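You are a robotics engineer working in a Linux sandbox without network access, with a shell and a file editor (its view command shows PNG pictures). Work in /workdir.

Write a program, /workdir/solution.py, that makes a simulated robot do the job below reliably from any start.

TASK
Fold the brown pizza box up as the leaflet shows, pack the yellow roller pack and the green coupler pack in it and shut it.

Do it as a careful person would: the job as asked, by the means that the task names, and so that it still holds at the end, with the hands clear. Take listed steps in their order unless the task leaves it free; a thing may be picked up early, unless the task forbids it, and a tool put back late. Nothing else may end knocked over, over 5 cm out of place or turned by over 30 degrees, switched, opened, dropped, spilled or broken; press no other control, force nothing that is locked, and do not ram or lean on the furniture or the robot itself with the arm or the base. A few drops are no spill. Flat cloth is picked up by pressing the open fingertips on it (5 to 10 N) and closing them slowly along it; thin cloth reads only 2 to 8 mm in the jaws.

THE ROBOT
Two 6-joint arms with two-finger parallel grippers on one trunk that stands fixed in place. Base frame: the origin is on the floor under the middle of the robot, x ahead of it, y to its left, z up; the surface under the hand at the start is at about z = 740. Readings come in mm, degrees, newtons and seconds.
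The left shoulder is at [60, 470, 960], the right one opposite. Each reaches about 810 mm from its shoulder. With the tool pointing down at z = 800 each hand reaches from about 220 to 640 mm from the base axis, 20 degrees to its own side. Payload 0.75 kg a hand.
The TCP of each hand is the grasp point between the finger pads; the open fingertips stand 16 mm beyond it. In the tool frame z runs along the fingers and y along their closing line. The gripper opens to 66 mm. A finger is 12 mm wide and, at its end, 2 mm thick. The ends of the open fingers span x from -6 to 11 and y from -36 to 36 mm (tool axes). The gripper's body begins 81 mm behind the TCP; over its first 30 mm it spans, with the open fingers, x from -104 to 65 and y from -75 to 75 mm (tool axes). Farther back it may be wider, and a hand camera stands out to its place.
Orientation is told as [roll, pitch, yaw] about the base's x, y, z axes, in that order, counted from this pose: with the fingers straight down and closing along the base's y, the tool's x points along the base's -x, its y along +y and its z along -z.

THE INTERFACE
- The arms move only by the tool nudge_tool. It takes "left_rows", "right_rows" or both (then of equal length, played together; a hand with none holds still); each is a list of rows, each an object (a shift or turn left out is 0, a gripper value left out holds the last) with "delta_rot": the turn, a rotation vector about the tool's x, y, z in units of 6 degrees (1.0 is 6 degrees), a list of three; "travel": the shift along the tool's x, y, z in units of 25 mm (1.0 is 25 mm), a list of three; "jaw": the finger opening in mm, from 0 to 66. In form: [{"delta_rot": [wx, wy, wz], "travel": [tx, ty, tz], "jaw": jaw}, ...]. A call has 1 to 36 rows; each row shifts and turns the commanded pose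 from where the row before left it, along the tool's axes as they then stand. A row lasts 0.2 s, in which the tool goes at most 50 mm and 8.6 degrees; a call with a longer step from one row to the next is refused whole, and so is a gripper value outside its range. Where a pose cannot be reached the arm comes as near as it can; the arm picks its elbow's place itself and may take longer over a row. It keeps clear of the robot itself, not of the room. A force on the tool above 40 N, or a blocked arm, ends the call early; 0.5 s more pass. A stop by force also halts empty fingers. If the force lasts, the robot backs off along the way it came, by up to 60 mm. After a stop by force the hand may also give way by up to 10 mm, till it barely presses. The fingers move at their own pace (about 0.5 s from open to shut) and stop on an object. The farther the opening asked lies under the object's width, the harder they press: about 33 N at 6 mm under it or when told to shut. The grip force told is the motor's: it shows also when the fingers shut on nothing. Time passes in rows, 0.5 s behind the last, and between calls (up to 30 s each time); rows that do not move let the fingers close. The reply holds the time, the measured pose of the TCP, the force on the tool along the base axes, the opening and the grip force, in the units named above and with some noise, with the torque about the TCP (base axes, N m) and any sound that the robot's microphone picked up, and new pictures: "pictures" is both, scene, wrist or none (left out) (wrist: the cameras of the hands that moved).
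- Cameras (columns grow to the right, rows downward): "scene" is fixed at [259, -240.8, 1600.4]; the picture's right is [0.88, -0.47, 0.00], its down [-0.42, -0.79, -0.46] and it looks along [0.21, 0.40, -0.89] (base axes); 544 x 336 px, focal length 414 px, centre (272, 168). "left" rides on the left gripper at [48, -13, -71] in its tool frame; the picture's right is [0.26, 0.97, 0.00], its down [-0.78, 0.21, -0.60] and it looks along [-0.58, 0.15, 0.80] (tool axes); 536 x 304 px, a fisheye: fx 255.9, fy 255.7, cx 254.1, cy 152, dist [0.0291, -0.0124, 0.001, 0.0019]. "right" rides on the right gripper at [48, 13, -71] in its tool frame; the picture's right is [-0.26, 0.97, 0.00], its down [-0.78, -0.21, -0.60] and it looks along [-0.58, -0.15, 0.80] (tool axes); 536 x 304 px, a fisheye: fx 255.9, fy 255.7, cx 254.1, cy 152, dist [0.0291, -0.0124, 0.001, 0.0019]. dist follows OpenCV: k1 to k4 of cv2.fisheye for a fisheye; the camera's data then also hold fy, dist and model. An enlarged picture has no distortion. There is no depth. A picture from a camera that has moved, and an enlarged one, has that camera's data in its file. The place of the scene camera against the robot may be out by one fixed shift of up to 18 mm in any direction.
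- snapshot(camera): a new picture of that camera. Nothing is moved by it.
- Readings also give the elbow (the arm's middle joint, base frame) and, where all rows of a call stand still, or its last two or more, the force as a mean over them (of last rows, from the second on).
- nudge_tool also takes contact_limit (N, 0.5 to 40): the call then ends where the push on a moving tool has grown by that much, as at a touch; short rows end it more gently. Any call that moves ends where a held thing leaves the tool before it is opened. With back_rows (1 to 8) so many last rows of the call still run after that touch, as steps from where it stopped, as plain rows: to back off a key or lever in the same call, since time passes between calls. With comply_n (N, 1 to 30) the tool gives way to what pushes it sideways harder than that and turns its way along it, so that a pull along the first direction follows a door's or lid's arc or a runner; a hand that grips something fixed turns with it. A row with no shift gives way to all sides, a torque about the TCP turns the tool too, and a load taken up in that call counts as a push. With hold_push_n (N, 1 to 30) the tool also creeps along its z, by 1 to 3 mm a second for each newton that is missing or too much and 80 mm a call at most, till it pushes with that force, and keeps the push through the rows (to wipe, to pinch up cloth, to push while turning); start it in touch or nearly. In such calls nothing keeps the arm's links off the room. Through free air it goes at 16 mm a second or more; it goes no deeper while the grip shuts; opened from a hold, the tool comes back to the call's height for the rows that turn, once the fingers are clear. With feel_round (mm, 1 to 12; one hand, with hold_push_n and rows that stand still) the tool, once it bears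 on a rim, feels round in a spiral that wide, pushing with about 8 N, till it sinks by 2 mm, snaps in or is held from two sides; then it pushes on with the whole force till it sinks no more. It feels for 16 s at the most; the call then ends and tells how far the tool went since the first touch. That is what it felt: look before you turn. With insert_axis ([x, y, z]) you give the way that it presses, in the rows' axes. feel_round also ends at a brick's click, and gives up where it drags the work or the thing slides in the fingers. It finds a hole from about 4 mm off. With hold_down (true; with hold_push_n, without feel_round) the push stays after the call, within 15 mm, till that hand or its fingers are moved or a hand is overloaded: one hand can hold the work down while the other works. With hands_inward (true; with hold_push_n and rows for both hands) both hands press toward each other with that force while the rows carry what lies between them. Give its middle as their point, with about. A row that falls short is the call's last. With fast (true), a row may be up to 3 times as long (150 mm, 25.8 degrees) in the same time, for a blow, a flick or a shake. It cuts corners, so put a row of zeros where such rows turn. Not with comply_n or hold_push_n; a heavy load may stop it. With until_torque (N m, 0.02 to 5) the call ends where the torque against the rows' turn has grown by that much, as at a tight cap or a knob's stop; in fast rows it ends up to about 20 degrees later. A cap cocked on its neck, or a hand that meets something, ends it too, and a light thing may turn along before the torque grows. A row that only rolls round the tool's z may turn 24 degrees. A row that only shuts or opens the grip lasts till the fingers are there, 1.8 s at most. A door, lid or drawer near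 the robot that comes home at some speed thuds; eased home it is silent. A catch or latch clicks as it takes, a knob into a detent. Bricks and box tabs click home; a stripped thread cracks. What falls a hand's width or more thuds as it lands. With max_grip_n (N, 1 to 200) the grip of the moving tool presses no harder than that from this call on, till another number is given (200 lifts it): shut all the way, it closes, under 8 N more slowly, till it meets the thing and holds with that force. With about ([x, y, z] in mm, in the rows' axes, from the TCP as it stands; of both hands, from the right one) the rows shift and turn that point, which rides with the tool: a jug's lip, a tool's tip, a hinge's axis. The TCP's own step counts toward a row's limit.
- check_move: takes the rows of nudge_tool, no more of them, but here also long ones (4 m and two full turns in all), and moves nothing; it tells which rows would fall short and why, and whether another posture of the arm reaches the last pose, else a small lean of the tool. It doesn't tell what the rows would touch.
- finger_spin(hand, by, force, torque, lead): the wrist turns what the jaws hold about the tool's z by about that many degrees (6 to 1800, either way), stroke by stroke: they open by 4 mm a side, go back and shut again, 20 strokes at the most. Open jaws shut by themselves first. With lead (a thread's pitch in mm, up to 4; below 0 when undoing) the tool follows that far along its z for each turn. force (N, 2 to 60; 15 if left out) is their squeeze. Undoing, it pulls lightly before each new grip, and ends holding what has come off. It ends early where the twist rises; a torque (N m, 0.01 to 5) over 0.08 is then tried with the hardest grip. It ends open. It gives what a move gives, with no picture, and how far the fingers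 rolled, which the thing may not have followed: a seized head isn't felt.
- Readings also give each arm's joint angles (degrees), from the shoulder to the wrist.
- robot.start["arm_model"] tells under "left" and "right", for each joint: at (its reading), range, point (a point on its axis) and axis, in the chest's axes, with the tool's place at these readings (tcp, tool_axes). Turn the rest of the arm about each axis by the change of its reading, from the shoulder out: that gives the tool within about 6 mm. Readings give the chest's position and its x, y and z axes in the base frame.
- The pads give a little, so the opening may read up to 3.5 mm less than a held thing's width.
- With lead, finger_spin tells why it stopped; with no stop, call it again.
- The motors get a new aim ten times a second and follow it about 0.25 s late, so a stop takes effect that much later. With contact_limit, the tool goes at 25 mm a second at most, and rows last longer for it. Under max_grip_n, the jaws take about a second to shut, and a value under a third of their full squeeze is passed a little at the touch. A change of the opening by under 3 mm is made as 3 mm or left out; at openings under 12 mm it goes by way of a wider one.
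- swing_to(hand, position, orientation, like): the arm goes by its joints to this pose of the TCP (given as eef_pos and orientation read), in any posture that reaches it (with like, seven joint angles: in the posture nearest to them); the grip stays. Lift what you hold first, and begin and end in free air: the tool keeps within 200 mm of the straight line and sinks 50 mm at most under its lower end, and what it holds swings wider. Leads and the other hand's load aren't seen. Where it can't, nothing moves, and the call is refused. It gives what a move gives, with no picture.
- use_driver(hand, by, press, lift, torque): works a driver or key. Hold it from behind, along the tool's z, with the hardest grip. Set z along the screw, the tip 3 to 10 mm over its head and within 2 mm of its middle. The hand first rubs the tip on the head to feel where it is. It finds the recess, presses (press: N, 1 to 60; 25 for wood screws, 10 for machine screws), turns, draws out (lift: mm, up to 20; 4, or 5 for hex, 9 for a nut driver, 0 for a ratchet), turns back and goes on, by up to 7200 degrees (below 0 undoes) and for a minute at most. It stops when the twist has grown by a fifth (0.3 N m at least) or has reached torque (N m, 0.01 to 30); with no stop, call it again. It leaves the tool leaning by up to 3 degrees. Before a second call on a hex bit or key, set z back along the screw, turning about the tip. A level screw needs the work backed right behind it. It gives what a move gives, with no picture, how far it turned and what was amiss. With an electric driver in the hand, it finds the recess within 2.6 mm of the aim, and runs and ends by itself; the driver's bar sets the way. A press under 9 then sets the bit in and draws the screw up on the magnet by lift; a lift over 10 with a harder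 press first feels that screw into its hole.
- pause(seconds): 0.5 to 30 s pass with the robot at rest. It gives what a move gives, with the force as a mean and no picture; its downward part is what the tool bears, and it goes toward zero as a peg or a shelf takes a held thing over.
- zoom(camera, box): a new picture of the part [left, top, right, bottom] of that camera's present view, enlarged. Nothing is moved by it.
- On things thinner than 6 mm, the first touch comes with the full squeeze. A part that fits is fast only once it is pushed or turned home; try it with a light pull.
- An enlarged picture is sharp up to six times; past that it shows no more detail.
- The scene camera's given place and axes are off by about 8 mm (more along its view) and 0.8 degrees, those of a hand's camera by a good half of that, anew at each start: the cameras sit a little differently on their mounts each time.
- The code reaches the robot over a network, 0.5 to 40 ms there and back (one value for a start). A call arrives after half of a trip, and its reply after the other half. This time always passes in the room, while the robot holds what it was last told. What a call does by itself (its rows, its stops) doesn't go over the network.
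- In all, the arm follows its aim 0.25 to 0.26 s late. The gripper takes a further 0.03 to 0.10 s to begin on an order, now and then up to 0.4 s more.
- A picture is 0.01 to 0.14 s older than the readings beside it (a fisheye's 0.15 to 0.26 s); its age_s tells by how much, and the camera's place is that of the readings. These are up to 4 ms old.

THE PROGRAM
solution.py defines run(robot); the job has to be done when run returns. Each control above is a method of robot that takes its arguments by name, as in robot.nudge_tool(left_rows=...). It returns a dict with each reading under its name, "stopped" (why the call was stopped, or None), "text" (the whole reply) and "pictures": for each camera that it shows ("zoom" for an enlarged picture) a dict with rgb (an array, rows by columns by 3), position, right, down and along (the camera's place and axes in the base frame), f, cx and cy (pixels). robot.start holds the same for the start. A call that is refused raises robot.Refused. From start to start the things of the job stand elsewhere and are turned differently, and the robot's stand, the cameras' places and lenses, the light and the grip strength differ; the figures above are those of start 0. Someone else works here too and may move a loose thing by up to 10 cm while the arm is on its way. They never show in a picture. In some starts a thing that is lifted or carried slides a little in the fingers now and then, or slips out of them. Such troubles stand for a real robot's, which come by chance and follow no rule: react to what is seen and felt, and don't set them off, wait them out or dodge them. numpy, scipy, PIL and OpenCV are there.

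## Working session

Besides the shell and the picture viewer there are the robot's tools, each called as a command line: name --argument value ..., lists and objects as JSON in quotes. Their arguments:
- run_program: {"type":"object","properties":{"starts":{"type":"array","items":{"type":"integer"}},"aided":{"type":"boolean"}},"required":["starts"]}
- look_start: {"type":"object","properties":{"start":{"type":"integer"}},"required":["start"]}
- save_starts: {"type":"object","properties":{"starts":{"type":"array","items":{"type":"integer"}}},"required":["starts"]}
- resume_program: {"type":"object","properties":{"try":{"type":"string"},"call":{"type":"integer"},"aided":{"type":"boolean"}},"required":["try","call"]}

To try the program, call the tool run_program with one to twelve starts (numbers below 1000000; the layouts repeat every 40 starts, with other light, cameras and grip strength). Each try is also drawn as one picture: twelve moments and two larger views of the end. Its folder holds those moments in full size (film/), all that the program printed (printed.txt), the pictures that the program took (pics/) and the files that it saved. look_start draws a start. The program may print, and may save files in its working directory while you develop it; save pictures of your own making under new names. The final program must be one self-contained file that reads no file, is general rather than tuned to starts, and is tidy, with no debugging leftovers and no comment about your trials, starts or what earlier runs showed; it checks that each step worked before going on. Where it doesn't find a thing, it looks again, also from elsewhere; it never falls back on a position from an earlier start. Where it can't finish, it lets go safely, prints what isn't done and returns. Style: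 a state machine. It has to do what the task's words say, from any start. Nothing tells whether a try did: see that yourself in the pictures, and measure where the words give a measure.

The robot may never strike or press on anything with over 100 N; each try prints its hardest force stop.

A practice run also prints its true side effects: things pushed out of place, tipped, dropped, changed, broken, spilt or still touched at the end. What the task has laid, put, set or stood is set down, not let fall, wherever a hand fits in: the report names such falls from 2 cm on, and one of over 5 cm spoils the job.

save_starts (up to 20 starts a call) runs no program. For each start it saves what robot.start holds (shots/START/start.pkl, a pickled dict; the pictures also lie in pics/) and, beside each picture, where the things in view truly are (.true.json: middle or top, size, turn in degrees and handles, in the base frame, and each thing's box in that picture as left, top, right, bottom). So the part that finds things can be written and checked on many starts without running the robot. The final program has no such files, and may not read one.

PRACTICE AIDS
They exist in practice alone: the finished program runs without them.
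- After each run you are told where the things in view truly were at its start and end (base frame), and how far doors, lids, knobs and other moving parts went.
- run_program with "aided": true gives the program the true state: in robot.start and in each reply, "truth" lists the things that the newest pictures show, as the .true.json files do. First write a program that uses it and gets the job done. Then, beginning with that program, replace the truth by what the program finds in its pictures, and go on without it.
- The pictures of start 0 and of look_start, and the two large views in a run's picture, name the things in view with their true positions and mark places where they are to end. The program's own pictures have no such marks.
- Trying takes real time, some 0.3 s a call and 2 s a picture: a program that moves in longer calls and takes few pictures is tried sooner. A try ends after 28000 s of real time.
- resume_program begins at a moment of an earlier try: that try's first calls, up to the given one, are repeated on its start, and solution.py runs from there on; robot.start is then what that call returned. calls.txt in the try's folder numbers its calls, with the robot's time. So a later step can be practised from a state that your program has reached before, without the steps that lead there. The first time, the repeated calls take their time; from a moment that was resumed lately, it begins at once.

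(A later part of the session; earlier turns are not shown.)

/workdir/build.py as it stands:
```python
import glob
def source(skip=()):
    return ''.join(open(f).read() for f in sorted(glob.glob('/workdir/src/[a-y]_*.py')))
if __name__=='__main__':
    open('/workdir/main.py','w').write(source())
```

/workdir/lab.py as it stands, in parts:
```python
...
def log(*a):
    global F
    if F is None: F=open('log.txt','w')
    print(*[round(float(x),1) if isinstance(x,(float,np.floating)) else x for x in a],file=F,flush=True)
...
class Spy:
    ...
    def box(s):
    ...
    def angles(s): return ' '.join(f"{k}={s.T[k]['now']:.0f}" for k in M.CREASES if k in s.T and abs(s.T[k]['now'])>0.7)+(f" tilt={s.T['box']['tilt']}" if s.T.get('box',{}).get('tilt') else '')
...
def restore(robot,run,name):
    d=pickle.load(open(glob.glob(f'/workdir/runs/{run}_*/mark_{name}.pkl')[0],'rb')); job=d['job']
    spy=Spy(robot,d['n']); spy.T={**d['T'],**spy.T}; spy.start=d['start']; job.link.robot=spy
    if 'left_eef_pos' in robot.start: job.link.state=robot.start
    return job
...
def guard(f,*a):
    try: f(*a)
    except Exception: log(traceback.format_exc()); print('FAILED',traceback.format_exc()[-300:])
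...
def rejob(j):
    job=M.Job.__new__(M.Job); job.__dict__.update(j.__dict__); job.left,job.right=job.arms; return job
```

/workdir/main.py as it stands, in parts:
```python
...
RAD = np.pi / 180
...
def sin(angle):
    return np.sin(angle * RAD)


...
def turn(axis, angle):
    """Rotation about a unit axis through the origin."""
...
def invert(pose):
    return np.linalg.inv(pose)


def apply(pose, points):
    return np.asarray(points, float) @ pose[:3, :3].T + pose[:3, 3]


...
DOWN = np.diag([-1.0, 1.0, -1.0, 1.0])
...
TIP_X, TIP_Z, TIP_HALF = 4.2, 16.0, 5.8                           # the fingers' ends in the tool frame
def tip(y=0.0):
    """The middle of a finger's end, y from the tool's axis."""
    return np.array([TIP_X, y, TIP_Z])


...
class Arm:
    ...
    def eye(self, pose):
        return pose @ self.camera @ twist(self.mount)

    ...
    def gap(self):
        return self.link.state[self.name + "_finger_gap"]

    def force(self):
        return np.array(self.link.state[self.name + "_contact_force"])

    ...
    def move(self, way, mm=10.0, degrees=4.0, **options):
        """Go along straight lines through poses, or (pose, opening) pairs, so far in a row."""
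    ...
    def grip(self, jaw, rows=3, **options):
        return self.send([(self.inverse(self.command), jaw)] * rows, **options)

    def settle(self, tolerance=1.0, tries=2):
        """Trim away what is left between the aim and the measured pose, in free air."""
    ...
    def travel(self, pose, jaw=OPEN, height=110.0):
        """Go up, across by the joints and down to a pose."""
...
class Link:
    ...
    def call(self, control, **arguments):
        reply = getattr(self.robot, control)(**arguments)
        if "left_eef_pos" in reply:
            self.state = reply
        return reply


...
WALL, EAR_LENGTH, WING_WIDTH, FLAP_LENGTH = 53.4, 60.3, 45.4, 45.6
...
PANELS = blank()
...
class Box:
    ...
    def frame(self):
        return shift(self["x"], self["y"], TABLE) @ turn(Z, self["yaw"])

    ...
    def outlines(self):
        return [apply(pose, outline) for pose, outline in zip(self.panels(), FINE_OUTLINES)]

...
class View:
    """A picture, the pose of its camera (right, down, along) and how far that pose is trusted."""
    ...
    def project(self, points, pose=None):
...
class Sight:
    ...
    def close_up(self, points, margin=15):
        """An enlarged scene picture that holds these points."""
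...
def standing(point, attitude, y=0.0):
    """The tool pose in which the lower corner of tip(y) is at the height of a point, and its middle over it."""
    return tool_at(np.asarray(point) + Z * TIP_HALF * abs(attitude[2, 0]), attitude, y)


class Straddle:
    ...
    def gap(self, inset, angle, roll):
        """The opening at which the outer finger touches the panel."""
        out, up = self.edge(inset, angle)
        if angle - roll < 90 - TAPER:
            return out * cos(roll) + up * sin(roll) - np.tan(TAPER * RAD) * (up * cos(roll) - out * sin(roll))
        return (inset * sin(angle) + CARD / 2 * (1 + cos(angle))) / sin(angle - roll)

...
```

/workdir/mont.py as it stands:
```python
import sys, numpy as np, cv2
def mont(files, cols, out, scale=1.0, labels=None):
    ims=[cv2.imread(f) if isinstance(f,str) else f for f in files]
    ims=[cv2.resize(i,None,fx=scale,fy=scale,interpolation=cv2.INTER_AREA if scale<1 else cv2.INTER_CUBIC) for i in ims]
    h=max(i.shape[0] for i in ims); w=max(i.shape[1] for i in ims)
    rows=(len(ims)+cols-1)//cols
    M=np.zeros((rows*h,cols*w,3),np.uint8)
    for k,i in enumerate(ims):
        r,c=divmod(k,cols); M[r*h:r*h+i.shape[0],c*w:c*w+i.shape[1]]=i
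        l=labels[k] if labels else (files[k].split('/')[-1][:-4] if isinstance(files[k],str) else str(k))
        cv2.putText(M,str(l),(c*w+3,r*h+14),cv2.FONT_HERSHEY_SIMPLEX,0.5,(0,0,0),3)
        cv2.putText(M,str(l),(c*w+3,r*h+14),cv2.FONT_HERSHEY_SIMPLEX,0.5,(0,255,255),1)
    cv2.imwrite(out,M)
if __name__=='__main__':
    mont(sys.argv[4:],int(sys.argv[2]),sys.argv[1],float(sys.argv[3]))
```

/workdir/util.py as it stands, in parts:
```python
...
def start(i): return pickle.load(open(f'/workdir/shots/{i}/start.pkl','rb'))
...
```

```bash
cd /workdir; cat src/e_sight.py; sed -n 1,75p src/d_see.py; cat runs/023_start6/log.txt
```

```text
# ---------------------------------------------------------------- cameras and calibration

class Sight:
    """The three cameras, and their calibration together with the arms on the flat blank."""

    def __init__(self, link, arms):
        self.link, self.arms = link, arms
        self.whole = View(link.state["pictures"]["scene"])
        self.correction = np.eye(4)     # takes the scene camera's told pose to its true one

    def overview(self):
        view = View(self.link.call("snapshot", camera="scene")["pictures"]["scene"], doubt=(0.3, 0.02))
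        view.pose = self.correction @ view.told
        return view

    def close_up(self, points, margin=15):
        """An enlarged scene picture that holds these points."""
        pixels = self.whole.project(points, self.correction @ self.whole.told)
        size = np.array(self.whole.warmth.shape[::-1], float)
        low, high = pixels.min(axis=0) - margin, pixels.max(axis=0) + margin
        span = size * np.clip(((high - low) / size).max(), 1 / 6, 1)
        corner = np.clip((low + high - span) / 2, 0, size - span)
        reply = self.link.call("zoom", camera="scene", box=[*corner.tolist(), *(corner + span).tolist()])
        view = View(reply["pictures"]["zoom"], doubt=(0.3, 0.02))
        view.pose = self.correction @ view.told
        return view

    def from_hand(self, arm):
        view = View(self.link.call("snapshot", camera=arm.name)["pictures"][arm.name], arm.blind, doubt=(1.2, 0.3))
        view.pose = arm.eye(arm.pose())
        return view

    def viewpoints(self, arm, box, count):
        """Tool poses over the blank that show much of its rim and differ as much as can be in the joints."""
        lens = View(self.link.robot.start["pictures"][arm.name])
        height, width = lens.warmth.shape
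        rim = box.rim(apply(box.frame(), 500 * Z))[0]
        rim = rim[np.isinf(box.first_hit(apply(box.frame(), 5000 * Z), rim + 5 * box.rim(Z)[1]))]
        random, found = np.random.default_rng(0), []
        for _ in range(2500):
            point = apply(box.frame(), random.uniform((-110, -270, 60), (50, 280, 130)))
            toward = np.arctan2(*(arm.shoulder - point)[1::-1]) / RAD
            pose = tool_at(point, leaning(toward + random.uniform(-70, 70), random.uniform(0, 35), random.uniform(0, 360)))
            q = arm.solve(pose)
            if q is None or not 32 < q[2] < 145 or q[4] < 25 or abs(q[5]) > 135 or point[0] < 270:
                continue
            u, v = lens.project(rim, arm.eye(pose)).T
            near = np.linalg.norm(rim - point, axis=1) < 300
            seen = near & (u > 30) & (u < width - 30) & (v > 15) & (v < 0.55 * height + 0.35 * abs(u - width / 2))
            found.append((seen.sum(), q))
        if len(found) < 3 * count:
            raise Failure(f"the {arm.name} hand cannot get a view of the blank")
        found.sort(key=lambda item: -item[0])
        pool = np.array([q for _, q in found[:max(3 * count, len(found) // 3)]])
        scaled, chosen = pool / [12, 12, 20, 15, 15, 50], [0]
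        while len(chosen) < count:
            chosen.append(np.linalg.norm(scaled[:, None] - scaled[chosen], axis=2).min(axis=1).argmax())
        first = arm.raised(pool[0], 190)
        return [arm.forward(q) for q in [first, *sorted(pool[chosen], key=lambda q: q[5])]]

    def survey(self, arm, box, count=10):
        """Pictures of the blank from a hand, each with the joint readings."""
        shots = []
        for pose in self.viewpoints(arm, box, count):
            arm.travel(pose, height=60)
            shots.append((arm.joints() - arm.offset, self.from_hand(arm)))
        arm.travel(arm.rest_pose(), height=130)
        return shots

    def fit_arms(self, box, sightings, fingers):
        """Fit joint offsets, camera mounts and the blank's place to the cameras' poses over the blank."""
        def misses(x):
            frame = box.placed(*x[24:]).frame()
            parts = [(x[24:] - start[24:]) / [40, 40, 4]]
            for arm, (offset, mount) in zip(self.arms, x[:24].reshape(2, 2, 6)):
                parts += [offset / 2.0, mount / np.repeat([7.0, 0.6], 3), fingers[arm.name](mount) / 2.0]
                seat = arm.camera @ twist(mount)
                parts += [weight @ untwist(invert(frame @ camera) @ arm.forward(q + offset) @ seat)
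                          for q, camera, weight in sightings[arm.name]]
            return np.concatenate(parts)

        start = np.r_[np.ravel([(arm.offset, arm.mount) for arm in self.arms]), box.values[:3]]
        x = least_squares(misses, start, loss="cauchy", f_scale=2.5, max_nfev=25).x
        for arm, (offset, mount) in zip(self.arms, x[:24].reshape(2, 2, 6)):
            arm.aim, arm.offset, arm.mount = arm.aim + offset - arm.offset, offset, mount
        return box.placed(*x[24:])

    def calibrate(self, box, shots):
        """Calibrate the arms from their surveys; returns the blank's place and how many pictures agree."""
        fingers, sightings = {}, {arm.name: [] for arm in self.arms}
        for arm in self.arms:
            views = [view for _, view in shots[arm.name]]
            brightness = np.percentile([view.brightness for view in views], 75, axis=0).astype(np.float32)
            arm.blind = hidden_by_fingers(brightness)
            arm.mount, fingers[arm.name] = match_fingers(views[0], brightness, arm.camera, arm.gap())
        for thorough in (False, True):
            for arm in self.arms:
                kept = sightings[arm.name] = []
                for q, view in shots[arm.name]:
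                    view.usable = 1 - arm.blind.astype(np.float32)
                    view.pose, view.doubt = arm.eye(arm.forward(q + arm.offset)), np.repeat([20.0, 5.0], 3)
                    search = 2 if thorough else 6 if len(kept) > 1 else 16
                    camera, information, fitting = locate_camera(view, box, search)
                    if fitting >= 35:
                        spread = np.linalg.inv(information) * 4 + np.diag(np.repeat([1.0, 0.25], 3) ** 2)
                        kept.append((q, invert(box.frame()) @ camera, np.linalg.cholesky(np.linalg.inv(spread)).T))
                        if not thorough and len(kept) in (1, 2, 4):
                            box = self.fit_arms(box, sightings, fingers)
                box = self.fit_arms(box, sightings, fingers)
        self.errors = {arm.name: np.array([weight @ untwist(invert(box.frame() @ camera) @ arm.eye(arm.forward(q + arm.offset)))
                                           for q, camera, weight in sightings[arm.name]]) for arm in self.arms}
        return box, min(int(np.sum(np.linalg.norm(e.reshape(-1, 6), axis=1) < 5)) for e in self.errors.values())

    def align_scene(self, box):
        """Correct the scene camera's pose so that it sees the flat blank where the hands do."""
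        for search in (4.0, 0.3):
            view = self.close_up(np.vstack(box.outlines()), margin=8 + 6 * search)
            view.doubt = np.repeat([20.0, 1.0], 3)
            camera, _, fitting = locate_camera(view, box, search)
            self.correction = camera @ invert(view.told)
        return fitting

    def track(self, box, spreads, views):
        """The box that fits the views best, within spreads (by name) of the given one, and the edges that fit."""
        spreads = np.array([spreads.get(name, 0.0) for name in Box.NAMES])
        for view in views:
            view.classify(view.draw(box.outlines()))

        def score(change):
            outlines = Box(box.values + change).outlines()
            prior = np.sum((change / np.maximum(spreads, 1e-9)) ** 2)
            return sum(view.overlap(outlines) for view in views) - 12 * prior

        start = np.r_[descend(score, spreads), np.zeros(6 * len(views))]
        x, information, fitting = refine(box, spreads, views, start, (7, 5, 3, 2))
        self.doubts = dict(zip(np.array(Box.NAMES)[spreads > 0], np.sqrt(np.diag(np.linalg.inv(information)))))
        return Box(box.values + x[:len(spreads)]), fitting


# ---------------------------------------------------------------- pictures

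def sample(image, pixels):
    """Bilinear samples of an image; zero outside it."""
    grid = (pixels.reshape(-1, pixels.shape[-2], 2) - 0.5).astype(np.float32)
    return cv2.remap(image, grid, None, cv2.INTER_LINEAR).reshape(pixels.shape[:-1] + image.shape[2:])


def steepest_fall(image, pixels, normals, reach, usable=None):
    """For each pixel, where along its normal the image falls most steeply, and by how much."""
    offsets = np.arange(-reach - 1, reach + 1.01, 0.5)
    line = pixels[:, None] + offsets[None, :, None] * normals[:, None]
    along = normals[:, None, ::-1] * [1, -1]
    profile = sum(sample(image, line + k * along) for k in (-1, 0, 1)) / 3
    fall = profile[:, :-2] - profile[:, 2:]
    if usable is not None:
        good = sample(usable, line) > 0.99
        fall = fall * (good[:, :-2] & good[:, 2:] & good[:, [len(offsets) // 2]])
    best = np.clip(fall.argmax(axis=1), 1, fall.shape[1] - 2)
    a, b, c = (fall[np.arange(len(best)), best + k] for k in (-1, 0, 1))
    peak = offsets[best + 1] + 0.5 * np.clip(0.5 * (a - c) / np.minimum(a - 2 * b + c, -1e-6), -1, 1)
    return pixels + peak[:, None] * normals, np.where((a > 0) & (c > 0), b, 0)


class View:
    """A picture, the pose of its camera (right, down, along) and how far that pose is trusted."""

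    def __init__(self, picture, blind=None, doubt=(1.0, 0.2)):
        self.rgb = picture["rgb"].astype(np.float32)
        self.lens = {key: picture[key] for key in ("f", "fy", "cx", "cy", "dist") if key in picture}
        self.told = shift(*picture["position"])
        self.told[:3, :3] = Rotation.from_matrix(np.c_[picture["right"], picture["down"], picture["along"]]).as_matrix()
        self.pose = self.told
        self.doubt = np.repeat(doubt, 3)
        self.brightness = cv2.GaussianBlur(self.rgb.max(axis=2), (0, 0), 0.7)
        self.warmth = cv2.GaussianBlur(self.rgb[..., 0] - self.rgb[..., 2], (0, 0), 0.7)
        self.usable = np.ones_like(self.warmth) if blind is None else 1 - blind.astype(np.float32)
        self.evidence = self.rim_usable = self.contrast = None

    def project(self, points, pose=None):
        x, y, z = np.moveaxis(apply(invert(self.pose if pose is None else pose), points), -1, 0)
        lens = self.lens
        if "dist" in lens:
            radius = np.hypot(x, y) + 1e-9
            angle = np.minimum(np.arctan2(radius, z), 1.5)
            scale = angle * (1 + sum(k * angle ** (2 * n + 2) for n, k in enumerate(lens["dist"]))) / radius
        else:
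            scale = 1 / np.maximum(z, 1.0)
        return np.stack([lens["cx"] + lens["f"] * scale * x, lens["cy"] + lens.get("fy", lens["f"]) * scale * y], -1)

    def normals(self, points, along, outward, pose=None):
        """The pixels of points on an edge, and the edge's outward normals there."""
        pixels = self.project(points, pose)
        normals = unit(self.project(points + 0.1 * along, pose) - pixels)[:, ::-1] * [1, -1]
        sense = np.sum(normals * (self.project(points + 0.1 * outward, pose) - pixels), axis=1, keepdims=True)
        return pixels, normals * np.sign(sense)

    def draw(self, outlines, pose=None):
        mask = np.zeros(self.warmth.shape, np.uint8)
        corners = np.round(np.clip(self.project(np.vstack(outlines), pose) - 0.5, -2000, 2000) * 16).astype(np.int32)
        for polygon in np.split(corners, np.cumsum([len(outline) for outline in outlines])[:-1]):
            cv2.fillPoly(mask, [polygon], 1, shift=4)
        return mask

    def classify(self, card=None):
        """Rate each pixel from 1 (brown card) to -1 (table); dark grey things, as the arms, rate 0."""
        colour = self.warmth / (self.brightness + 8)
        lit = (self.usable > 0) & (self.brightness > 0.35 * np.percentile(self.brightness, 90))
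        near = np.ones_like(lit) if card is None else cv2.dilate(card, np.ones((61, 61), np.uint8)) > 0
        if (lit & near).sum() < 2000:
            near = np.ones_like(lit)
        values = colour[lit & near]
        low, high = np.percentile(values, [8, 92])
MARK held 74 t 128.5
   down [59.6  0.2] roll -5.2 F [-2.1  0.2 11.8] [400.6 127.6  -1.7] 
   edge [49.7 -0.9] roll -6.7 F [ 24.9 -10.5   1.2] [398.8 128.4  -0.8] 
   6 [48.  -1.1] roll -6.9 F [ 8.1 -3.9 -6.1] [398.2 128.4  -0.8] far wall=3
   12 [47.9  2.5] roll -6.8 F [18.7 -8.2 -6.8] [398.2 128.6  -0.8] far wall=7
   18 [48.   7.6] roll -6.8 F [21.6 -9.3 -8.3] [398.2 128.8  -0.7] far wall=11
   25 [37.2 14.2] roll -7.3 F [ 15.9 -10.8  -4.8] [398.2 128.8  -0.7] 
   40 [29.6 21. ] roll -7.2 F [ 15.5 -10.7  -4.6] [398.2 128.6  -0.8] 
   60 [15.6 28.3] roll -7.1 F [ 15.2 -10.3  -4.6] [398.2 128.4  -0.8] 
   90 [-10.2  34.7] roll -6.9 F [13.8 -9.4 -4.7] [398.2 128.4  -0.8] 
   115 [-15.8  35.5] roll -5.2 F [12.5 -8.7 -4.4] [398.2 128.4  -0.8] 
   135 [-26.4  28. ] roll -5.2 F [11.3 -8.5 -3.3] [398.2 128.4  -0.8] 
   back [21.9 38.1] roll -4.9 F [-11.2   7.    1.9] [398.2 128.4  -0.8] 
106 look [399.3 125.7  -1.3] err [ 1.1 -2.7 -0.5] fit 194 far wall=45±0.6 | 
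MARK far 106 t 158.1
```

```bash
cd /workdir; cat > solution.py <<'EOF'
import sys; sys.path.insert(0,'/workdir')
from lab import *
from main import *
def run(robot): guard(body,robot)
def shot(job,arm,at,name,half=30):
    lens=View(job.link.robot.start['pictures'][arm.name]); u,v=lens.project(apply(np.eye(4),[tip(at)]),arm.eye(np.eye(4)))[0]
    r=job.link.call('zoom',camera=arm.name,box=[u-half*1.76,v-half,u+half*1.76,v+half]); cv2.imwrite(name+'.png',r['pictures']['zoom']['rgb'][...,::-1])
def trial(job,arm,tag,crease,along,N,P,roll=-5.0,lean=0,flip=1,pics=False,top=30):
    spy=job.link.robot; _,outward,distance,_=PANELS[crease]; W=WALL
    job.sight.close_up(np.vstack(job.box.outlines()),8); job.box=spy.box(); job.box.values[:3]+=[0.5,-2.8,-0.6]
    f=job.box.frame(); axis=np.cross(outward,Z); origin=distance*outward+along*abs(axis)
    att=turn(axis,roll)@turn(outward,lean)@turn(Z,np.arctan2(-outward[0],outward[1])/RAD+90*(1-flip))@DOWN
    at=flip*33; u=f[:3,:3]@outward
    def pose(a,z): return f@M.standing(origin+a*outward+z*Z,att,at)
    k=[0]
    def st(t):
        job.sight.close_up(apply(arm.pose(),[[0,0,0]]),60); A=apply(invert(f)@arm.pose(),tip(at)); k[0]+=1
        th=spy.T[crease]['now']
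        log('  ',t,np.array([A@outward-distance,A[2]-TIP_HALF*abs(att[2,0])]),'roll',np.arcsin(flip*arm.pose()[2,1])/RAD,'F',f[:3,:3].T@arm.force(),spy.box().values[:3],'th',th,'h',W*sin(th))
        if pics: shot(job,arm,at,f'{tag}_{k[0]:02d}')
        return th
    log(tag,crease,'N',N,'P',P,'roll',roll,'lean',lean)
    arm.travel(pose(W+6,10),height=25); arm.settle(); arm.move(pose(W+6,0),mm=4); arm.move(pose(W+6,0),push=-P*Z,at=at,rest=1); st('down')
    arm.move(pose(W,0),mm=2,push=-P*Z-(N+0.5*P)*u,at=at,rest=2); st('edge')
    arm.move(pose(W,0),push=-N*u,at=at); best=0
    for z in np.arange(4,top,2.5):
        arm.move(pose(W-max(0,z-6)**2/2/W,z),mm=1.3,push=-N*u,at=at); th=st(z)
        if th<best-3 or th>24: break
        best=max(best,th)
    arm.move(pose(W+8,z+5),mm=5); st('off')
    return th>24
def body(robot):
    job=rejob(restore(robot,'023','held')); L,R=job.arms; spy=job.link.robot
    if trial(job,L,'a','far wall',35,1,7,pics=True): return
    if trial(job,L,'b','far wall',35,1,18): return
    if trial(job,L,'c','far wall',35,1,7,lean=-20): return
EOF
```

```text
(no output)
```

resume_program --try "023_start6" --call 74 --aided true

```text
start 6: the program ran to its end; ended at 189 s after 116 calls; force stops 0; side effects: spares box is still touched; picture: runs/024_start6/film.png
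truly, at the start (base frame, mm): brown pizza box middle [380.0, 126.0, 741.0], turned -5.0 degrees; yellow roller pack middle [556.0, -203.0, 757.0], turned 99.0 degrees; brown pizza box inside top [381.0, 128.0, 743.0], turned -5.0 degrees; green coupler pack middle [447.0, -221.0, 757.0], turned 99.0 degrees; brown pizza box back wall middle [390.0, 234.0, 741.0], turned to -0.0 degrees (shut 90.0, open 0.0); brown pizza box left back ear middle [272.0, 244.0, 741.0], turned to 0.0 degrees (shut 90.0, open 0.0); brown pizza box left side middle [263.0, 136.0, 741.0], turned to -0.0 degrees (shut 90.0, open 0.0); brown pizza box right back ear middle [507.0, 224.0, 741.0], turned to 0.0 degrees (shut 90.0, open 0.0); brown pizza box right side middle [498.0, 117.0, 741.0], turned to 0.0 degrees (shut 90.0, open 0.0); brown pizza box lid middle [398.0, 337.0, 741.0], turned to 0.0 degrees (shut 90.0, open 0.0); brown pizza box front wall middle [371.0, 19.0, 741.0], turned to -0.0 degrees (shut 90.0, open 0.0); brown pizza box left lid wing middle [291.0, 349.0, 741.0], turned to 0.0 degrees (shut 90.0, open 0.0); brown pizza box left front ear middle [254.0, 29.0, 741.0], turned to -0.0 degrees (shut 90.0, open 0.0); brown pizza box right lid wing middle [506.0, 331.0, 741.0], turned to 0.0 degrees (shut 90.0, open 0.0); brown pizza box wall top middle [369.0, -11.0, 741.0], turned to -0.0 degrees (shut 90.0, open 0.0); brown pizza box right front ear middle [489.0, 9.0, 741.0], turned to -0.0 degrees (shut 90.0, open 0.0)
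truly, at the end (base frame, mm): brown pizza box middle [396.0, 130.0, 741.0], turned 0.0 degrees; yellow roller pack middle [556.0, -203.0, 757.0], turned 99.0 degrees; brown pizza box inside top [396.0, 131.0, 743.0], turned 0.0 degrees; green coupler pack middle [447.0, -221.0, 757.0], turned 99.0 degrees; brown pizza box right side middle [514.0, 130.0, 742.0], turned to 1.1 degrees (shut 90.0, open 0.0); brown pizza box front wall middle [397.0, 21.0, 742.0], turned to 0.0 degrees (shut 90.0, open 0.0); brown pizza box right back ear middle [514.0, 238.0, 742.0], turned to 0.0 degrees (shut 90.0, open 0.0); brown pizza box left side middle [278.0, 129.0, 742.0], turned to 0.0 degrees (shut 90.0, open 0.0); brown pizza box wall top middle [397.0, -9.0, 742.0], turned to 0.0 degrees (shut 90.0, open 0.0); brown pizza box left front ear middle [279.0, 21.0, 742.0], turned to 0.0 degrees (shut 90.0, open 0.0); brown pizza box inner wall middle [397.0, -38.0, 742.0], turned to 0.0 degrees (shut 90.0, open 0.0); brown pizza box right front ear middle [515.0, 23.0, 742.0], turned to 0.0 degrees (shut 90.0, open 0.0); brown pizza box back wall middle [396.0, 238.0, 741.0], turned to 0.0 degrees (shut 90.0, open 0.0); brown pizza box left back ear middle [278.0, 237.0, 742.0], turned to 0.1 degrees (shut 90.0, open 0.0); brown pizza box right lid wing middle [503.0, 345.0, 742.0], turned to 0.0 degrees (shut 90.0, open 0.0); brown pizza box lid middle [395.0, 341.0, 741.0], turned to -0.0 degrees (shut 90.0, open 0.0)
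truly, parts that move: brown pizza box back wall turns from 90 (shut) to 0 (open) degrees: -0 at the start, -0 to -0 on the way, 0 at the end; brown pizza box left back ear turns from 90 (shut) to 0 (open) degrees: 0 at the start, 0 to 0.1 on the way, 0.1 at the end; brown pizza box left side turns from 90 (shut) to 0 (open) degrees: -0 at the start, -0 to -0 on the way, 0 at the end; brown pizza box right back ear turns from 90 (shut) to 0 (open) degrees: 0 at the start, 0 to 0 on the way, 0 at the end; brown pizza box right side turns from 90 (shut) to 0 (open) degrees: 0 at the start, 0 to 3.4 on the way, 1.1 at the end; brown pizza box lid turns from 90 (shut) to 0 (open) degrees: 0 at the start, 0 to 0 on the way, -0 at the end; brown pizza box front wall turns from 90 (shut) to 0 (open) degrees: -0 at the start, -0 to -0 on the way, 0 at the end; brown pizza box left lid wing turns from 90 (shut) to 0 (open) degrees: 0 at the start, 0 to 0 on the way, 0 at the end
```

```bash
cd /workdir; cat $(ls -d runs/* | tail -1)/log.txt; ls $(ls -d runs/* | tail -1)
```

```text
a far wall N 1 P 7 roll -5.0 lean 0
   down [60.8  0.4] roll -4.9 F [-12.5   7.3  12.2] [400.6 127.6  -1.7] th 0.0 h 0.0
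   edge [53.  -1.4] roll -5.6 F [ 22.8 -11.8   0.6] [400.2 128.   -1.3] th 0.0 h 0.0
   4.0 [51.8 -2.8] roll -5.7 F [ 4.4 -1.7 -6.9] [400.2 128.   -1.3] th 1.3 h 1.2
   6.5 [51.8 -1.1] roll -5.7 F [ 5.5 -4.3 -7.4] [400.2 128.   -1.3] th 3.4 h 3.2
   9.0 [51.2  2.9] roll -5.6 F [16.2 -9.1 -6.4] [400.2 128.   -1.3] th 0.9 h 0.8
   11.5 [48.   4.1] roll -5.9 F [ 18.4 -11.5  -4.9] [400.2 127.8  -1.3] th 0.9 h 0.8
   14.0 [48.   6.2] roll -5.8 F [12.  -7.7 -5.8] [400.2 127.8  -1.3] th 0.9 h 0.8
   16.5 [48.4  8.7] roll -5.7 F [14.  -9.5 -5.9] [400.2 127.8  -1.3] th 0.9 h 0.8
   19.0 [47.4 11.9] roll -5.6 F [ 16.3 -10.   -5.5] [400.2 127.8  -1.3] th 0.9 h 0.8
   21.5 [46.8 13.2] roll -5.6 F [16.8 -9.5 -6.2] [400.2 127.8  -1.3] th 0.9 h 0.8
   24.0 [46.  14.7] roll -5.8 F [15.8 -9.1 -5.2] [400.2 127.8  -1.3] th 0.9 h 0.8
   26.5 [45.5 18.4] roll -5.7 F [13.8 -8.9 -5.3] [400.2 127.8  -1.3] th 0.9 h 0.8
   29.0 [45.2 22.3] roll -5.5 F [15.6 -9.8 -5.8] [400.2 127.8  -1.3] th 0.9 h 0.8
   off [61.3 33.8] roll -5.0 F [-15.5   8.3   1.6] [400.2 127.8  -1.3] th 0.9 h 0.8
b far wall N 1 P 18 roll -5.0 lean 0
   down [62.7  0.3] roll -4.7 F [-5.4  3.5 23.1] [400.  127.8  -1.3] th 0.9 h 0.8
   edge [51.6  0.7] roll -6.7 F [23.9 -8.8  9.8] [398.2 128.2  -0.7] th 0.8 h 0.7
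   4.0 [50.3 -1.9] roll -5.9 F [ 2.5 -0.1 -3.4] [398.2 128.2  -0.7] th 1.4 h 1.3
   6.5 [49.9 -1.7] roll -6.1 F [-0.7 -0.1 -5.2] [398.2 128.2  -0.7] th 1.4 h 1.3
   9.0 [49.8  0.9] roll -6.1 F [ 4.3 -3.6 -4.7] [398.2 128.2  -0.7] th 1.4 h 1.3
   11.5 [48.7  1.4] roll -6.4 F [ 8.9 -5.8 -6.1] [398.2 128.2  -0.7] th 1.4 h 1.3
   14.0 [49.8  6. ] roll -6.0 F [14.  -7.8 -5.5] [398.2 128.2  -0.7] th 1.4 h 1.3
   16.5 [49.6  7.7] roll -6.1 F [13.4 -7.8 -7.1] [398.2 128.2  -0.7] th 1.4 h 1.3
   19.0 [49.1 11. ] roll -6.0 F [ 16.5 -10.8  -5.8] [398.2 128.2  -0.7] th 1.4 h 1.3
   21.5 [49.  13.6] roll -6.0 F [16.5 -9.3 -5.3] [398.2 128.2  -0.7] th 1.4 h 1.3
   24.0 [48.  16.5] roll -6.0 F [16.8 -9.7 -5.5] [398.2 128.2  -0.7] th 1.4 h 1.3
   26.5 [48.1 18.9] roll -5.9 F [15.  -8.7 -4.7] [398.2 128.2  -0.7] th 1.4 h 1.3
   29.0 [47.  21.9] roll -5.9 F [15.6 -8.7 -5.3] [398.2 128.2  -0.7] th 1.4 h 1.3
   off [62.8 33.4] roll -5.2 F [-14.5  10.    1.9] [398.2 128.2  -0.7] th 1.4 h 1.3
c far wall N 1 P 7 roll -5.0 lean -20
   down [58.5 -0.7] roll -4.9 F [-6.8  3.   6.8] [398.2 128.2  -0.7] th 1.3 h 1.2
   edge [50.5 -2.4] roll -5.9 F [20.4 -7.4 -3.8] [396.4 129.6   0.3] th 1.4 h 1.3
   4.0 [49.5 -0.8] roll -6.0 F [ 1.5 -0.4 -5.6] [396.4 129.6   0.3] th 3.1 h 2.9
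   6.5 [47.7  2. ] roll -6.2 F [-0.2 -0.  -6.3] [396.2 129.6   0.2] th 1.2 h 1.1
   9.0 [49.5  7.1] roll -5.7 F [ 9.2 -3.5 -4.9] [396.2 129.6   0.2] th 1.2 h 1.1
   11.5 [50.4 10.3] roll -5.5 F [13.2 -6.2 -6.8] [396.2 129.6   0.2] th 1.2 h 1.1
   14.0 [50.2 12.3] roll -5.4 F [12.9 -6.  -5.8] [396.2 129.6   0.2] th 1.2 h 1.1
   16.5 [50.3 14.7] roll -5.4 F [12.6 -5.7 -6. ] [396.2 129.6   0.2] th 1.2 h 1.1
   19.0 [48.8 17.2] roll -5.5 F [11.1 -6.3 -5.8] [396.2 129.6   0.2] th 1.2 h 1.1
   21.5 [48.7 20.5] roll -5.4 F [13.3 -6.7 -6.1] [396.2 129.6   0.2] th 1.2 h 1.1
   24.0 [47.  22.5] roll -5.5 F [13.1 -6.2 -6. ] [396.2 129.6   0.2] th 1.1 h 1.0
   26.5 [46.1 25.9] roll -5.4 F [13.  -6.6 -5.3] [396.2 129.6   0.2] th 1.1 h 1.0
   29.0 [45.6 28.3] roll -5.4 F [13.5 -6.6 -5.5] [396.2 129.6   0.2] th 1.1 h 1.0
   off [61.8 38.2] roll -4.6 F [-12.8   5.6   1.4] [396.2 129.6   0.2] th 1.1 h 1.0
a_01.png
a_02.png
a_03.png
a_04.png
a_05.png
a_06.png
a_07.png
a_08.png
a_09.png
a_10.png
a_11.png
a_12.png
a_13.png
a_14.png
calls.txt
film
film.png
log.txt
pics
printed.txt
solution.py
```

```bash
cd /workdir; R=runs/024_start6; python3 mont.py view/m.png 3 0.9 $R/a_01.png $R/a_02.png $R/a_03.png $R/a_04.png $R/a_05.png $R/a_06.png
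```

```text
(no output)
```

View /workdir/view/m.png

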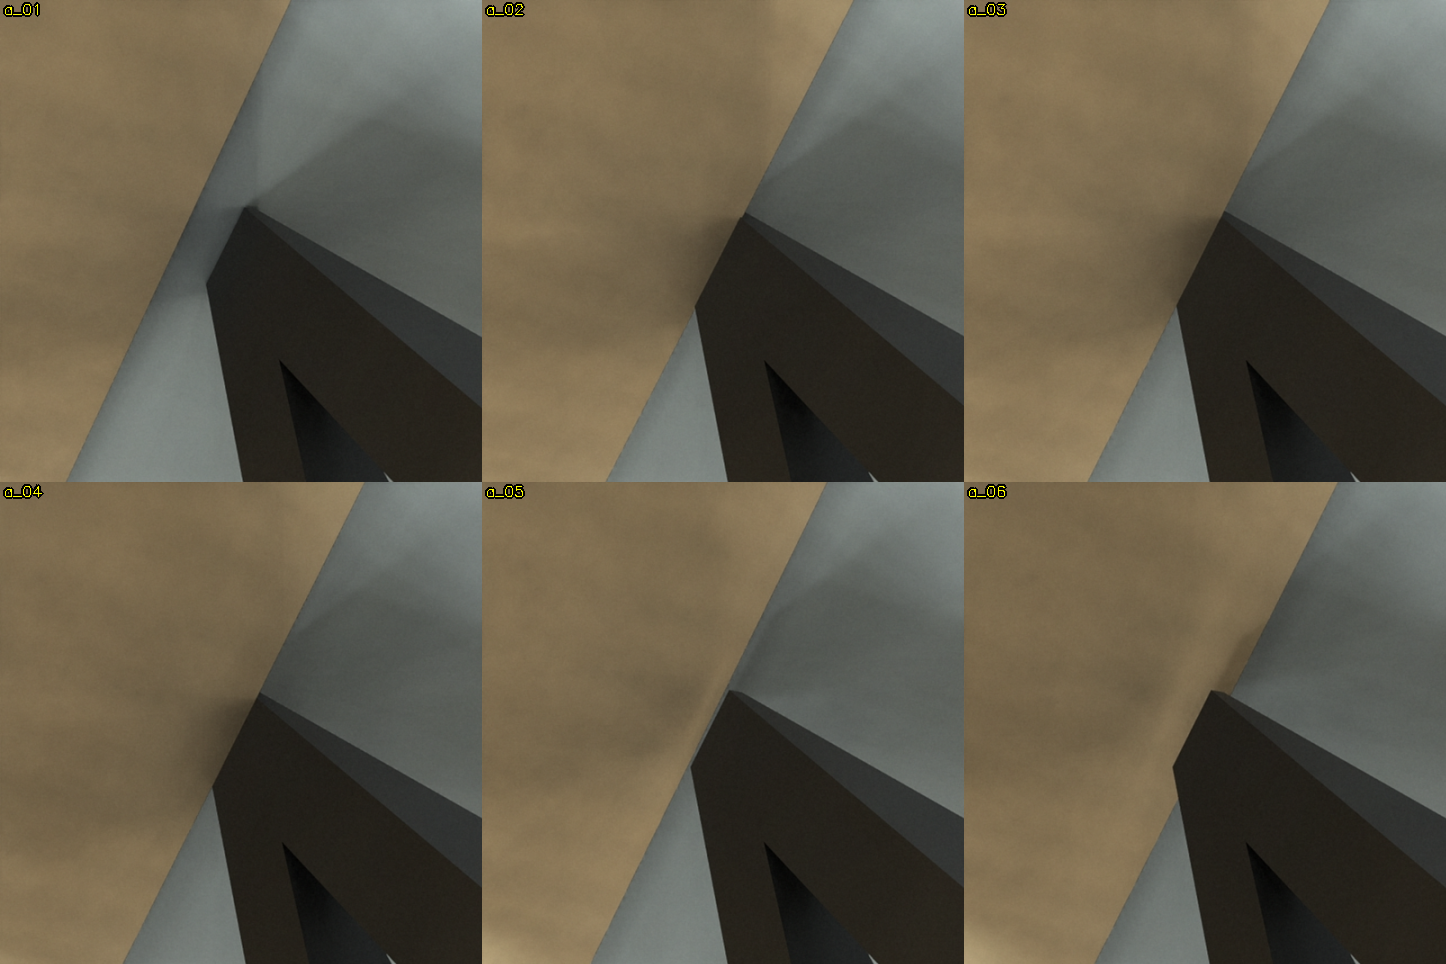

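```bash
cd /workdir; cat > solution.py <<'EOF'
import sys; sys.path.insert(0,'/workdir')
from lab import *
from main import *
def run(robot): guard(body,robot)
def shot(job,arm,at,name,half=30):
    lens=View(job.link.robot.start['pictures'][arm.name]); u,v=lens.project(apply(np.eye(4),[tip(at)]),arm.eye(np.eye(4)))[0]
    r=job.link.call('zoom',camera=arm.name,box=[u-half*1.76,v-half,u+half*1.76,v+half]); cv2.imwrite(name+'.png',r['pictures']['zoom']['rgb'][...,::-1])
def trial(job,arm,tag,crease,along,N,P,roll=-6.0,lean=0,flip=1,pics=False,top=36,G=0):
    spy=job.link.robot; _,outward,distance,_=PANELS[crease]; W=WALL
    job.sight.close_up(np.vstack(job.box.outlines()),8); job.box=spy.box(); job.box.values[:3]+=[0.5,-2.8,-0.6]
    f=job.box.frame(); axis=np.cross(outward,Z); origin=distance*outward+along*abs(axis)
    att=turn(axis,roll)@turn(outward,lean)@turn(Z,np.arctan2(-outward[0],outward[1])/RAD+90*(1-flip))@DOWN
    at=flip*33; u=f[:3,:3]@outward
    def pose(a,z): return f@M.standing(origin+a*outward+z*Z,att,at)
    k=[0]; out=[]
    def st(t):
        job.sight.close_up(apply(arm.pose(),[[0,0,0]]),60); A=apply(invert(f)@arm.pose(),tip(flip*arm.gap()/2)); k[0]+=1
        th=spy.T[crease]['now']
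        out.append(f"{t}:({A@outward-distance:.1f},{A[2]-TIP_HALF*abs(att[2,0]):.1f},g{arm.gap():.0f})th={th:.1f}")
        if pics: shot(job,arm,flip*arm.gap()/2,f'{tag}_{k[0]:02d}')
        return th
    log(tag,crease,'N',N,'G',G,'P',P,'roll',roll,'lean',lean,'box',job.box.values[:3])
    arm.travel(pose(W+5,10),height=25); arm.settle(); arm.move(pose(W+5,0),mm=4); arm.move(pose(W+5,0),push=-P*Z,at=at,rest=1); st('down')
    o={}
    if G:
        o=dict(max_grip_n=G); arm.grip(0,rows=5,**o); st('edge'); a0=W+5
    else:
        arm.move(pose(W,0),mm=2,push=-P*Z-N*u,at=at,rest=2); st('edge'); a0=W
    arm.move(pose(a0,0),push=-N*u,at=at); best=0
    for z in np.arange(4,top,2.5):
        arm.move(pose(a0-max(0,z-6)**2/2/W,z),mm=1.3,push=-N*u,at=at); th=st(z)
        if th<best-3 or th>26: break
        best=max(best,th)
    if top<15: arm.move(pose(a0,-3),mm=2,push=-N*u,at=at); st('lowered')
    if G: arm.grip(66,max_grip_n=200)
    arm.move(pose(W+10,z+5 if top>15 else 3),mm=5); st('off'); log('   ',' '.join(out))
    return th>26
def body(robot):
    job=rejob(restore(robot,'023','held')); L,R=job.arms; spy=job.link.robot
    for tag,kw in (('a',dict(N=7,P=7,pics=True)),('b',dict(N=7,P=7,top=12)),('c',dict(N=7,P=7,pics=True))):
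        if trial(job,L,tag,'far wall',35,**kw): break
    for tag,kw in (('d',dict(N=3,G=3,P=7,pics=True)),('e',dict(N=3,G=3,P=7,top=12)),('f',dict(N=3,G=3,P=7,pics=True))):
        if trial(job,L,tag,'near wall',60,flip=-1,**kw): break
EOF
```

```text
(no output)
```

resume_program --try "023_start6" --call 74 --aided true

```text
start 6: the program ran to its end; ended at 243 s after 182 calls; force stops 0; side effects: spares box is still touched; picture: runs/025_start6/film.png
truly, at the start (base frame, mm): brown pizza box middle [380.0, 126.0, 741.0], turned -5.0 degrees; yellow roller pack middle [556.0, -203.0, 757.0], turned 99.0 degrees; brown pizza box inside top [381.0, 128.0, 743.0], turned -5.0 degrees; green coupler pack middle [447.0, -221.0, 757.0], turned 99.0 degrees; brown pizza box back wall middle [390.0, 234.0, 741.0], turned to -0.0 degrees (shut 90.0, open 0.0); brown pizza box left back ear middle [272.0, 244.0, 741.0], turned to 0.0 degrees (shut 90.0, open 0.0); brown pizza box left side middle [263.0, 136.0, 741.0], turned to -0.0 degrees (shut 90.0, open 0.0); brown pizza box right back ear middle [507.0, 224.0, 741.0], turned to 0.0 degrees (shut 90.0, open 0.0); brown pizza box right side middle [498.0, 117.0, 741.0], turned to 0.0 degrees (shut 90.0, open 0.0); brown pizza box lid middle [398.0, 337.0, 741.0], turned to 0.0 degrees (shut 90.0, open 0.0); brown pizza box front wall middle [371.0, 19.0, 741.0], turned to -0.0 degrees (shut 90.0, open 0.0); brown pizza box left lid wing middle [291.0, 349.0, 741.0], turned to 0.0 degrees (shut 90.0, open 0.0); brown pizza box left front ear middle [254.0, 29.0, 741.0], turned to -0.0 degrees (shut 90.0, open 0.0); brown pizza box right lid wing middle [506.0, 331.0, 741.0],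 turned to 0.0 degrees (shut 90.0, open 0.0); brown pizza box wall top middle [369.0, -11.0, 741.0], turned to -0.0 degrees (shut 90.0, open 0.0); brown pizza box right front ear middle [489.0, 9.0, 741.0], turned to -0.0 degrees (shut 90.0, open 0.0)
truly, at the end (base frame, mm): brown pizza box middle [391.0, 133.0, 741.0], turned 3.0 degrees; yellow roller pack middle [556.0, -203.0, 757.0], turned 99.0 degrees; brown pizza box inside top [391.0, 135.0, 743.0], turned 3.0 degrees; green coupler pack middle [447.0, -221.0, 757.0], turned 99.0 degrees; brown pizza box left back ear middle [268.0, 235.0, 742.0], turned to 0.1 degrees (shut 90.0, open 0.0); brown pizza box left side middle [273.0, 127.0, 742.0], turned to 0.2 degrees (shut 90.0, open 0.0); brown pizza box front wall middle [397.0, 25.0, 742.0], turned to 0.0 degrees (shut 90.0, open 0.0); brown pizza box wall top middle [398.0, -5.0, 742.0], turned to 0.0 degrees (shut 90.0, open 0.0); brown pizza box left front ear middle [279.0, 20.0, 742.0], turned to 0.0 degrees (shut 90.0, open 0.0); brown pizza box inner wall middle [399.0, -35.0, 742.0], turned to -0.0 degrees (shut 90.0, open 0.0); brown pizza box back wall middle [386.0, 241.0, 741.0], turned to 0.0 degrees (shut 90.0, open 0.0); brown pizza box right side middle [509.0, 139.0, 745.0], turned to 7.9 degrees (shut 90.0, open 0.0); brown pizza box right front ear middle [514.0, 31.0, 745.0], turned to 0.0 degrees (shut 90.0, open 0.0); brown pizza box left lid wing middle [274.0, 342.0, 742.0], turned to 0.0 degrees (shut 90.0, open 0.0); brown pizza box lid middle [381.0, 344.0, 741.0], turned to -0.0 degrees (shut 90.0, open 0.0); brown pizza box right back ear middle [504.0, 246.0, 745.0], turned to 0.0 degrees (shut 90.0, open 0.0)
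truly, parts that move: brown pizza box back wall turns from 90 (shut) to 0 (open) degrees: -0 at the start, -0 to -0 on the way, 0 at the end; brown pizza box left back ear turns from 90 (shut) to 0 (open) degrees: 0 at the start, 0 to 0.1 on the way, 0.1 at the end; brown pizza box left side turns from 90 (shut) to 0 (open) degrees: -0 at the start, -0 to 13.7 on the way, 0.2 at the end; brown pizza box right back ear turns from 90 (shut) to 0 (open) degrees: 0 at the start, 0 to 0 on the way, 0 at the end; brown pizza box right side turns from 90 (shut) to 0 (open) degrees: 0 at the start, 0 to 28 on the way, 7.9 at the end; brown pizza box lid turns from 90 (shut) to 0 (open) degrees: 0 at the start, 0 to 0 on the way, -0 at the end; brown pizza box front wall turns from 90 (shut) to 0 (open) degrees: -0 at the start, -0 to 0.1 on the way, 0 at the end; brown pizza box left lid wing turns from 90 (shut) to 0 (open) degrees: 0 at the start, 0 to 0 on the way, 0 at the end
```

```bash
cd /workdir; cat $(ls -d runs/* | tail -1)/log.txt
```

```text
a far wall N 7 G 0 P 7 roll -6.0 lean 0 box [401.1 125.6  -2.3]
    down:(59.2,-0.3,g65)th=0.0 edge:(52.0,-1.0,g66)th=0.0 4.0:(48.9,-2.2,g66)th=1.7 6.5:(49.3,-1.1,g66)th=2.7 9.0:(48.0,5.3,g66)th=9.5 11.5:(47.0,4.8,g66)th=9.3 14.0:(46.5,5.3,g66)th=10.2 16.5:(46.5,6.2,g66)th=11.1 19.0:(46.0,8.5,g66)th=13.2 21.5:(45.5,10.1,g66)th=15.0 24.0:(45.1,12.9,g66)th=17.7 26.5:(29.8,15.0,g66)th=2.3 off:(63.0,31.4,g66)th=2.3
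b far wall N 7 G 0 P 7 roll -6.0 lean 0 box [396.9 127.2  -0.1]
    down:(57.2,-0.6,g66)th=2.4 edge:(49.7,0.2,g66)th=3.9 4.0:(48.4,1.1,g66)th=7.3 6.5:(48.4,3.3,g66)th=9.5 9.0:(47.8,5.1,g66)th=11.7 11.5:(47.1,6.9,g66)th=14.3 lowered:(49.1,-0.4,g66)th=2.3 off:(65.5,7.4,g66)th=2.4
c far wall N 7 G 0 P 7 roll -6.0 lean 0 box [393.9 128.8   1.1]
    down:(57.9,-0.1,g66)th=2.4 edge:(50.7,-2.4,g66)th=2.4 4.0:(49.5,2.4,g66)th=8.9 6.5:(49.4,4.5,g66)th=11.0 9.0:(48.1,7.6,g66)th=14.9 11.5:(47.9,9.3,g66)th=16.1 14.0:(47.8,10.4,g66)th=17.2 16.5:(47.2,12.5,g66)th=19.7 19.0:(46.4,14.8,g66)th=22.3 21.5:(45.3,16.7,g66)th=24.6 24.0:(44.2,19.5,g66)th=28.0 off:(64.6,33.2,g66)th=7.9
d near wall N 3 G 3 P 7 roll -6.0 lean 0 box [391.1 130.4   2.5]
  ! 185 nudge_tool the right wrist leant on something, up to 6 N
    down:(58.7,-3.5,g66)th=0.0 edge:(50.7,-2.8,g57)th=0.2 4.0:(52.2,2.1,g57)th=7.4 6.5:(52.6,3.9,g56)th=8.2 9.0:(38.0,13.0,g35)th=0.4 off:(62.7,12.6,g66)th=0.4
e near wall N 3 G 3 P 7 roll -6.0 lean 0 box [391.3 130.4   2.4]
    down:(59.2,-3.5,g66)th=0.4 edge:(51.0,-2.6,g56)th=0.6 4.0:(52.1,2.0,g48)th=8.0 6.5:(52.1,3.5,g48)th=9.8 9.0:(51.6,5.9,g48)th=12.1 11.5:(51.5,8.8,g48)th=13.7 lowered:(51.9,-2.1,g49)th=-0.0 off:(63.0,2.3,g66)th=-0.0
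f near wall N 3 G 3 P 7 roll -6.0 lean 0 box [391.7 129.8   2.2]
    down:(58.5,-4.2,g66)th=0.0 edge:(51.0,-3.2,g56)th=0.1 4.0:(52.0,3.2,g55)th=7.5 6.5:(52.0,4.8,g55)th=9.2 9.0:(47.4,11.2,g51)th=0.2 off:(63.9,14.1,g66)th=0.2
```

```bash
cd /workdir; cat > solution.py <<'EOF'
import sys; sys.path.insert(0,'/workdir')
from lab import *
from main import *
def run(robot): guard(body,robot)
def shot(job,arm,at,name,half=40):
    lens=View(job.link.robot.start['pictures'][arm.name]); u,v=lens.project(apply(np.eye(4),[tip(at)]),arm.eye(np.eye(4)))[0]
    r=job.link.call('zoom',camera=arm.name,box=[u-half*1.76,v-half,u+half*1.76,v+half]); cv2.imwrite(name+'.png',r['pictures']['zoom']['rgb'][...,::-1])
def trial(job,arm,tag,crease,W,along,N=3,P=6,G=4,roll=-8.0,rock=25,psi=10,flip=1,pics=False,top=45,stop=27):
    spy=job.link.robot; _,outward,distance,_=PANELS[crease]
    job.sight.close_up(np.vstack(job.box.outlines()),8); job.box=spy.box(); job.box.values[:3]+=[0.5,-2.8,-0.6]
    f=job.box.frame(); axis=np.cross(outward,Z); origin=distance*outward+along*abs(axis); psi*=np.sign(rock)
    def att(lean,yaw): return turn(axis,roll)@turn(outward,lean)@turn(Z,np.arctan2(-outward[0],outward[1])/RAD+90*(1-flip)+yaw)@DOWN
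    at=flip*33; u=f[:3,:3]@outward
    def pose(a,z,lean,yaw): return f@M.standing(origin+a*outward+z*Z,att(lean,yaw),at)
    k=[0]; out=[]
    def st(t):
        job.sight.close_up(apply(arm.pose(),[[0,0,0]]),60); A=apply(invert(f)@arm.pose(),tip(flip*arm.gap()/2)); k[0]+=1
        th=spy.T[crease]['now']
        out.append(f"{t}:({A@outward-distance:.1f},{(A-origin)@axis:.1f},{A[2]-TIP_HALF*abs(arm.pose()[2,0]):.1f},g{arm.gap():.0f})th={th:.1f}")
        if pics: shot(job,arm,flip*arm.gap()/2,f'{tag}_{k[0]:02d}')
        return th
    log(tag,crease,'N',N,'G',G,'P',P,'roll',roll,'rock',rock,'box',job.box.values[:3])
    arm.travel(pose(W+5,10,0,psi),height=25); arm.settle(); arm.move(pose(W+5,0,0,psi),mm=4); arm.move(pose(W+5,0,0,psi),push=-P*Z,at=at,rest=1); st('down')
    arm.grip(0,rows=5,max_grip_n=G); st('edge'); a0=W+5
    for s in (0.33,0.66,1):
        arm.move(pose(a0,0,rock*s,psi),degrees=2,push=-P*Z-N*u,at=at); st(f'rock{s}')
    arm.move(pose(a0,0,rock,0),degrees=2,push=-P*Z-N*u,at=at); st(f'yaw')
    arm.move(pose(a0,0,rock,0),push=-N*u,at=at); best=0
    for z in np.arange(5,top,4):
        arm.move(pose(a0-max(0,z-6)**2/2/W,z,rock,0),mm=1.3,push=-N*u,at=at); th=st(z)
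        if th<best-3 or th>stop: break
        best=max(best,th)
    arm.grip(66,max_grip_n=200)
    arm.move(pose(W+10,z+5,rock,0),mm=5); st('off'); log('   ',' '.join(out),spy.angles())
    arm.move(pose(W+10,70,rock,0),mm=15)
    return th>stop
def body(robot):
    job=rejob(restore(robot,'023','held')); L,R=job.arms; spy=job.link.robot
    for tag in 'ab':
        if trial(job,L,tag,'far wall',WALL,35,rock=-25,pics=True): break
    for tag in 'cd':
        if trial(job,L,tag,'near wall',WALL,65,rock=25,flip=-1,pics=True): break
    for tag in 'ef':
        if trial(job,L,tag,'far wing',WING_WIDTH,225,rock=-25,stop=20): break
EOF
```

```text
(no output)
```

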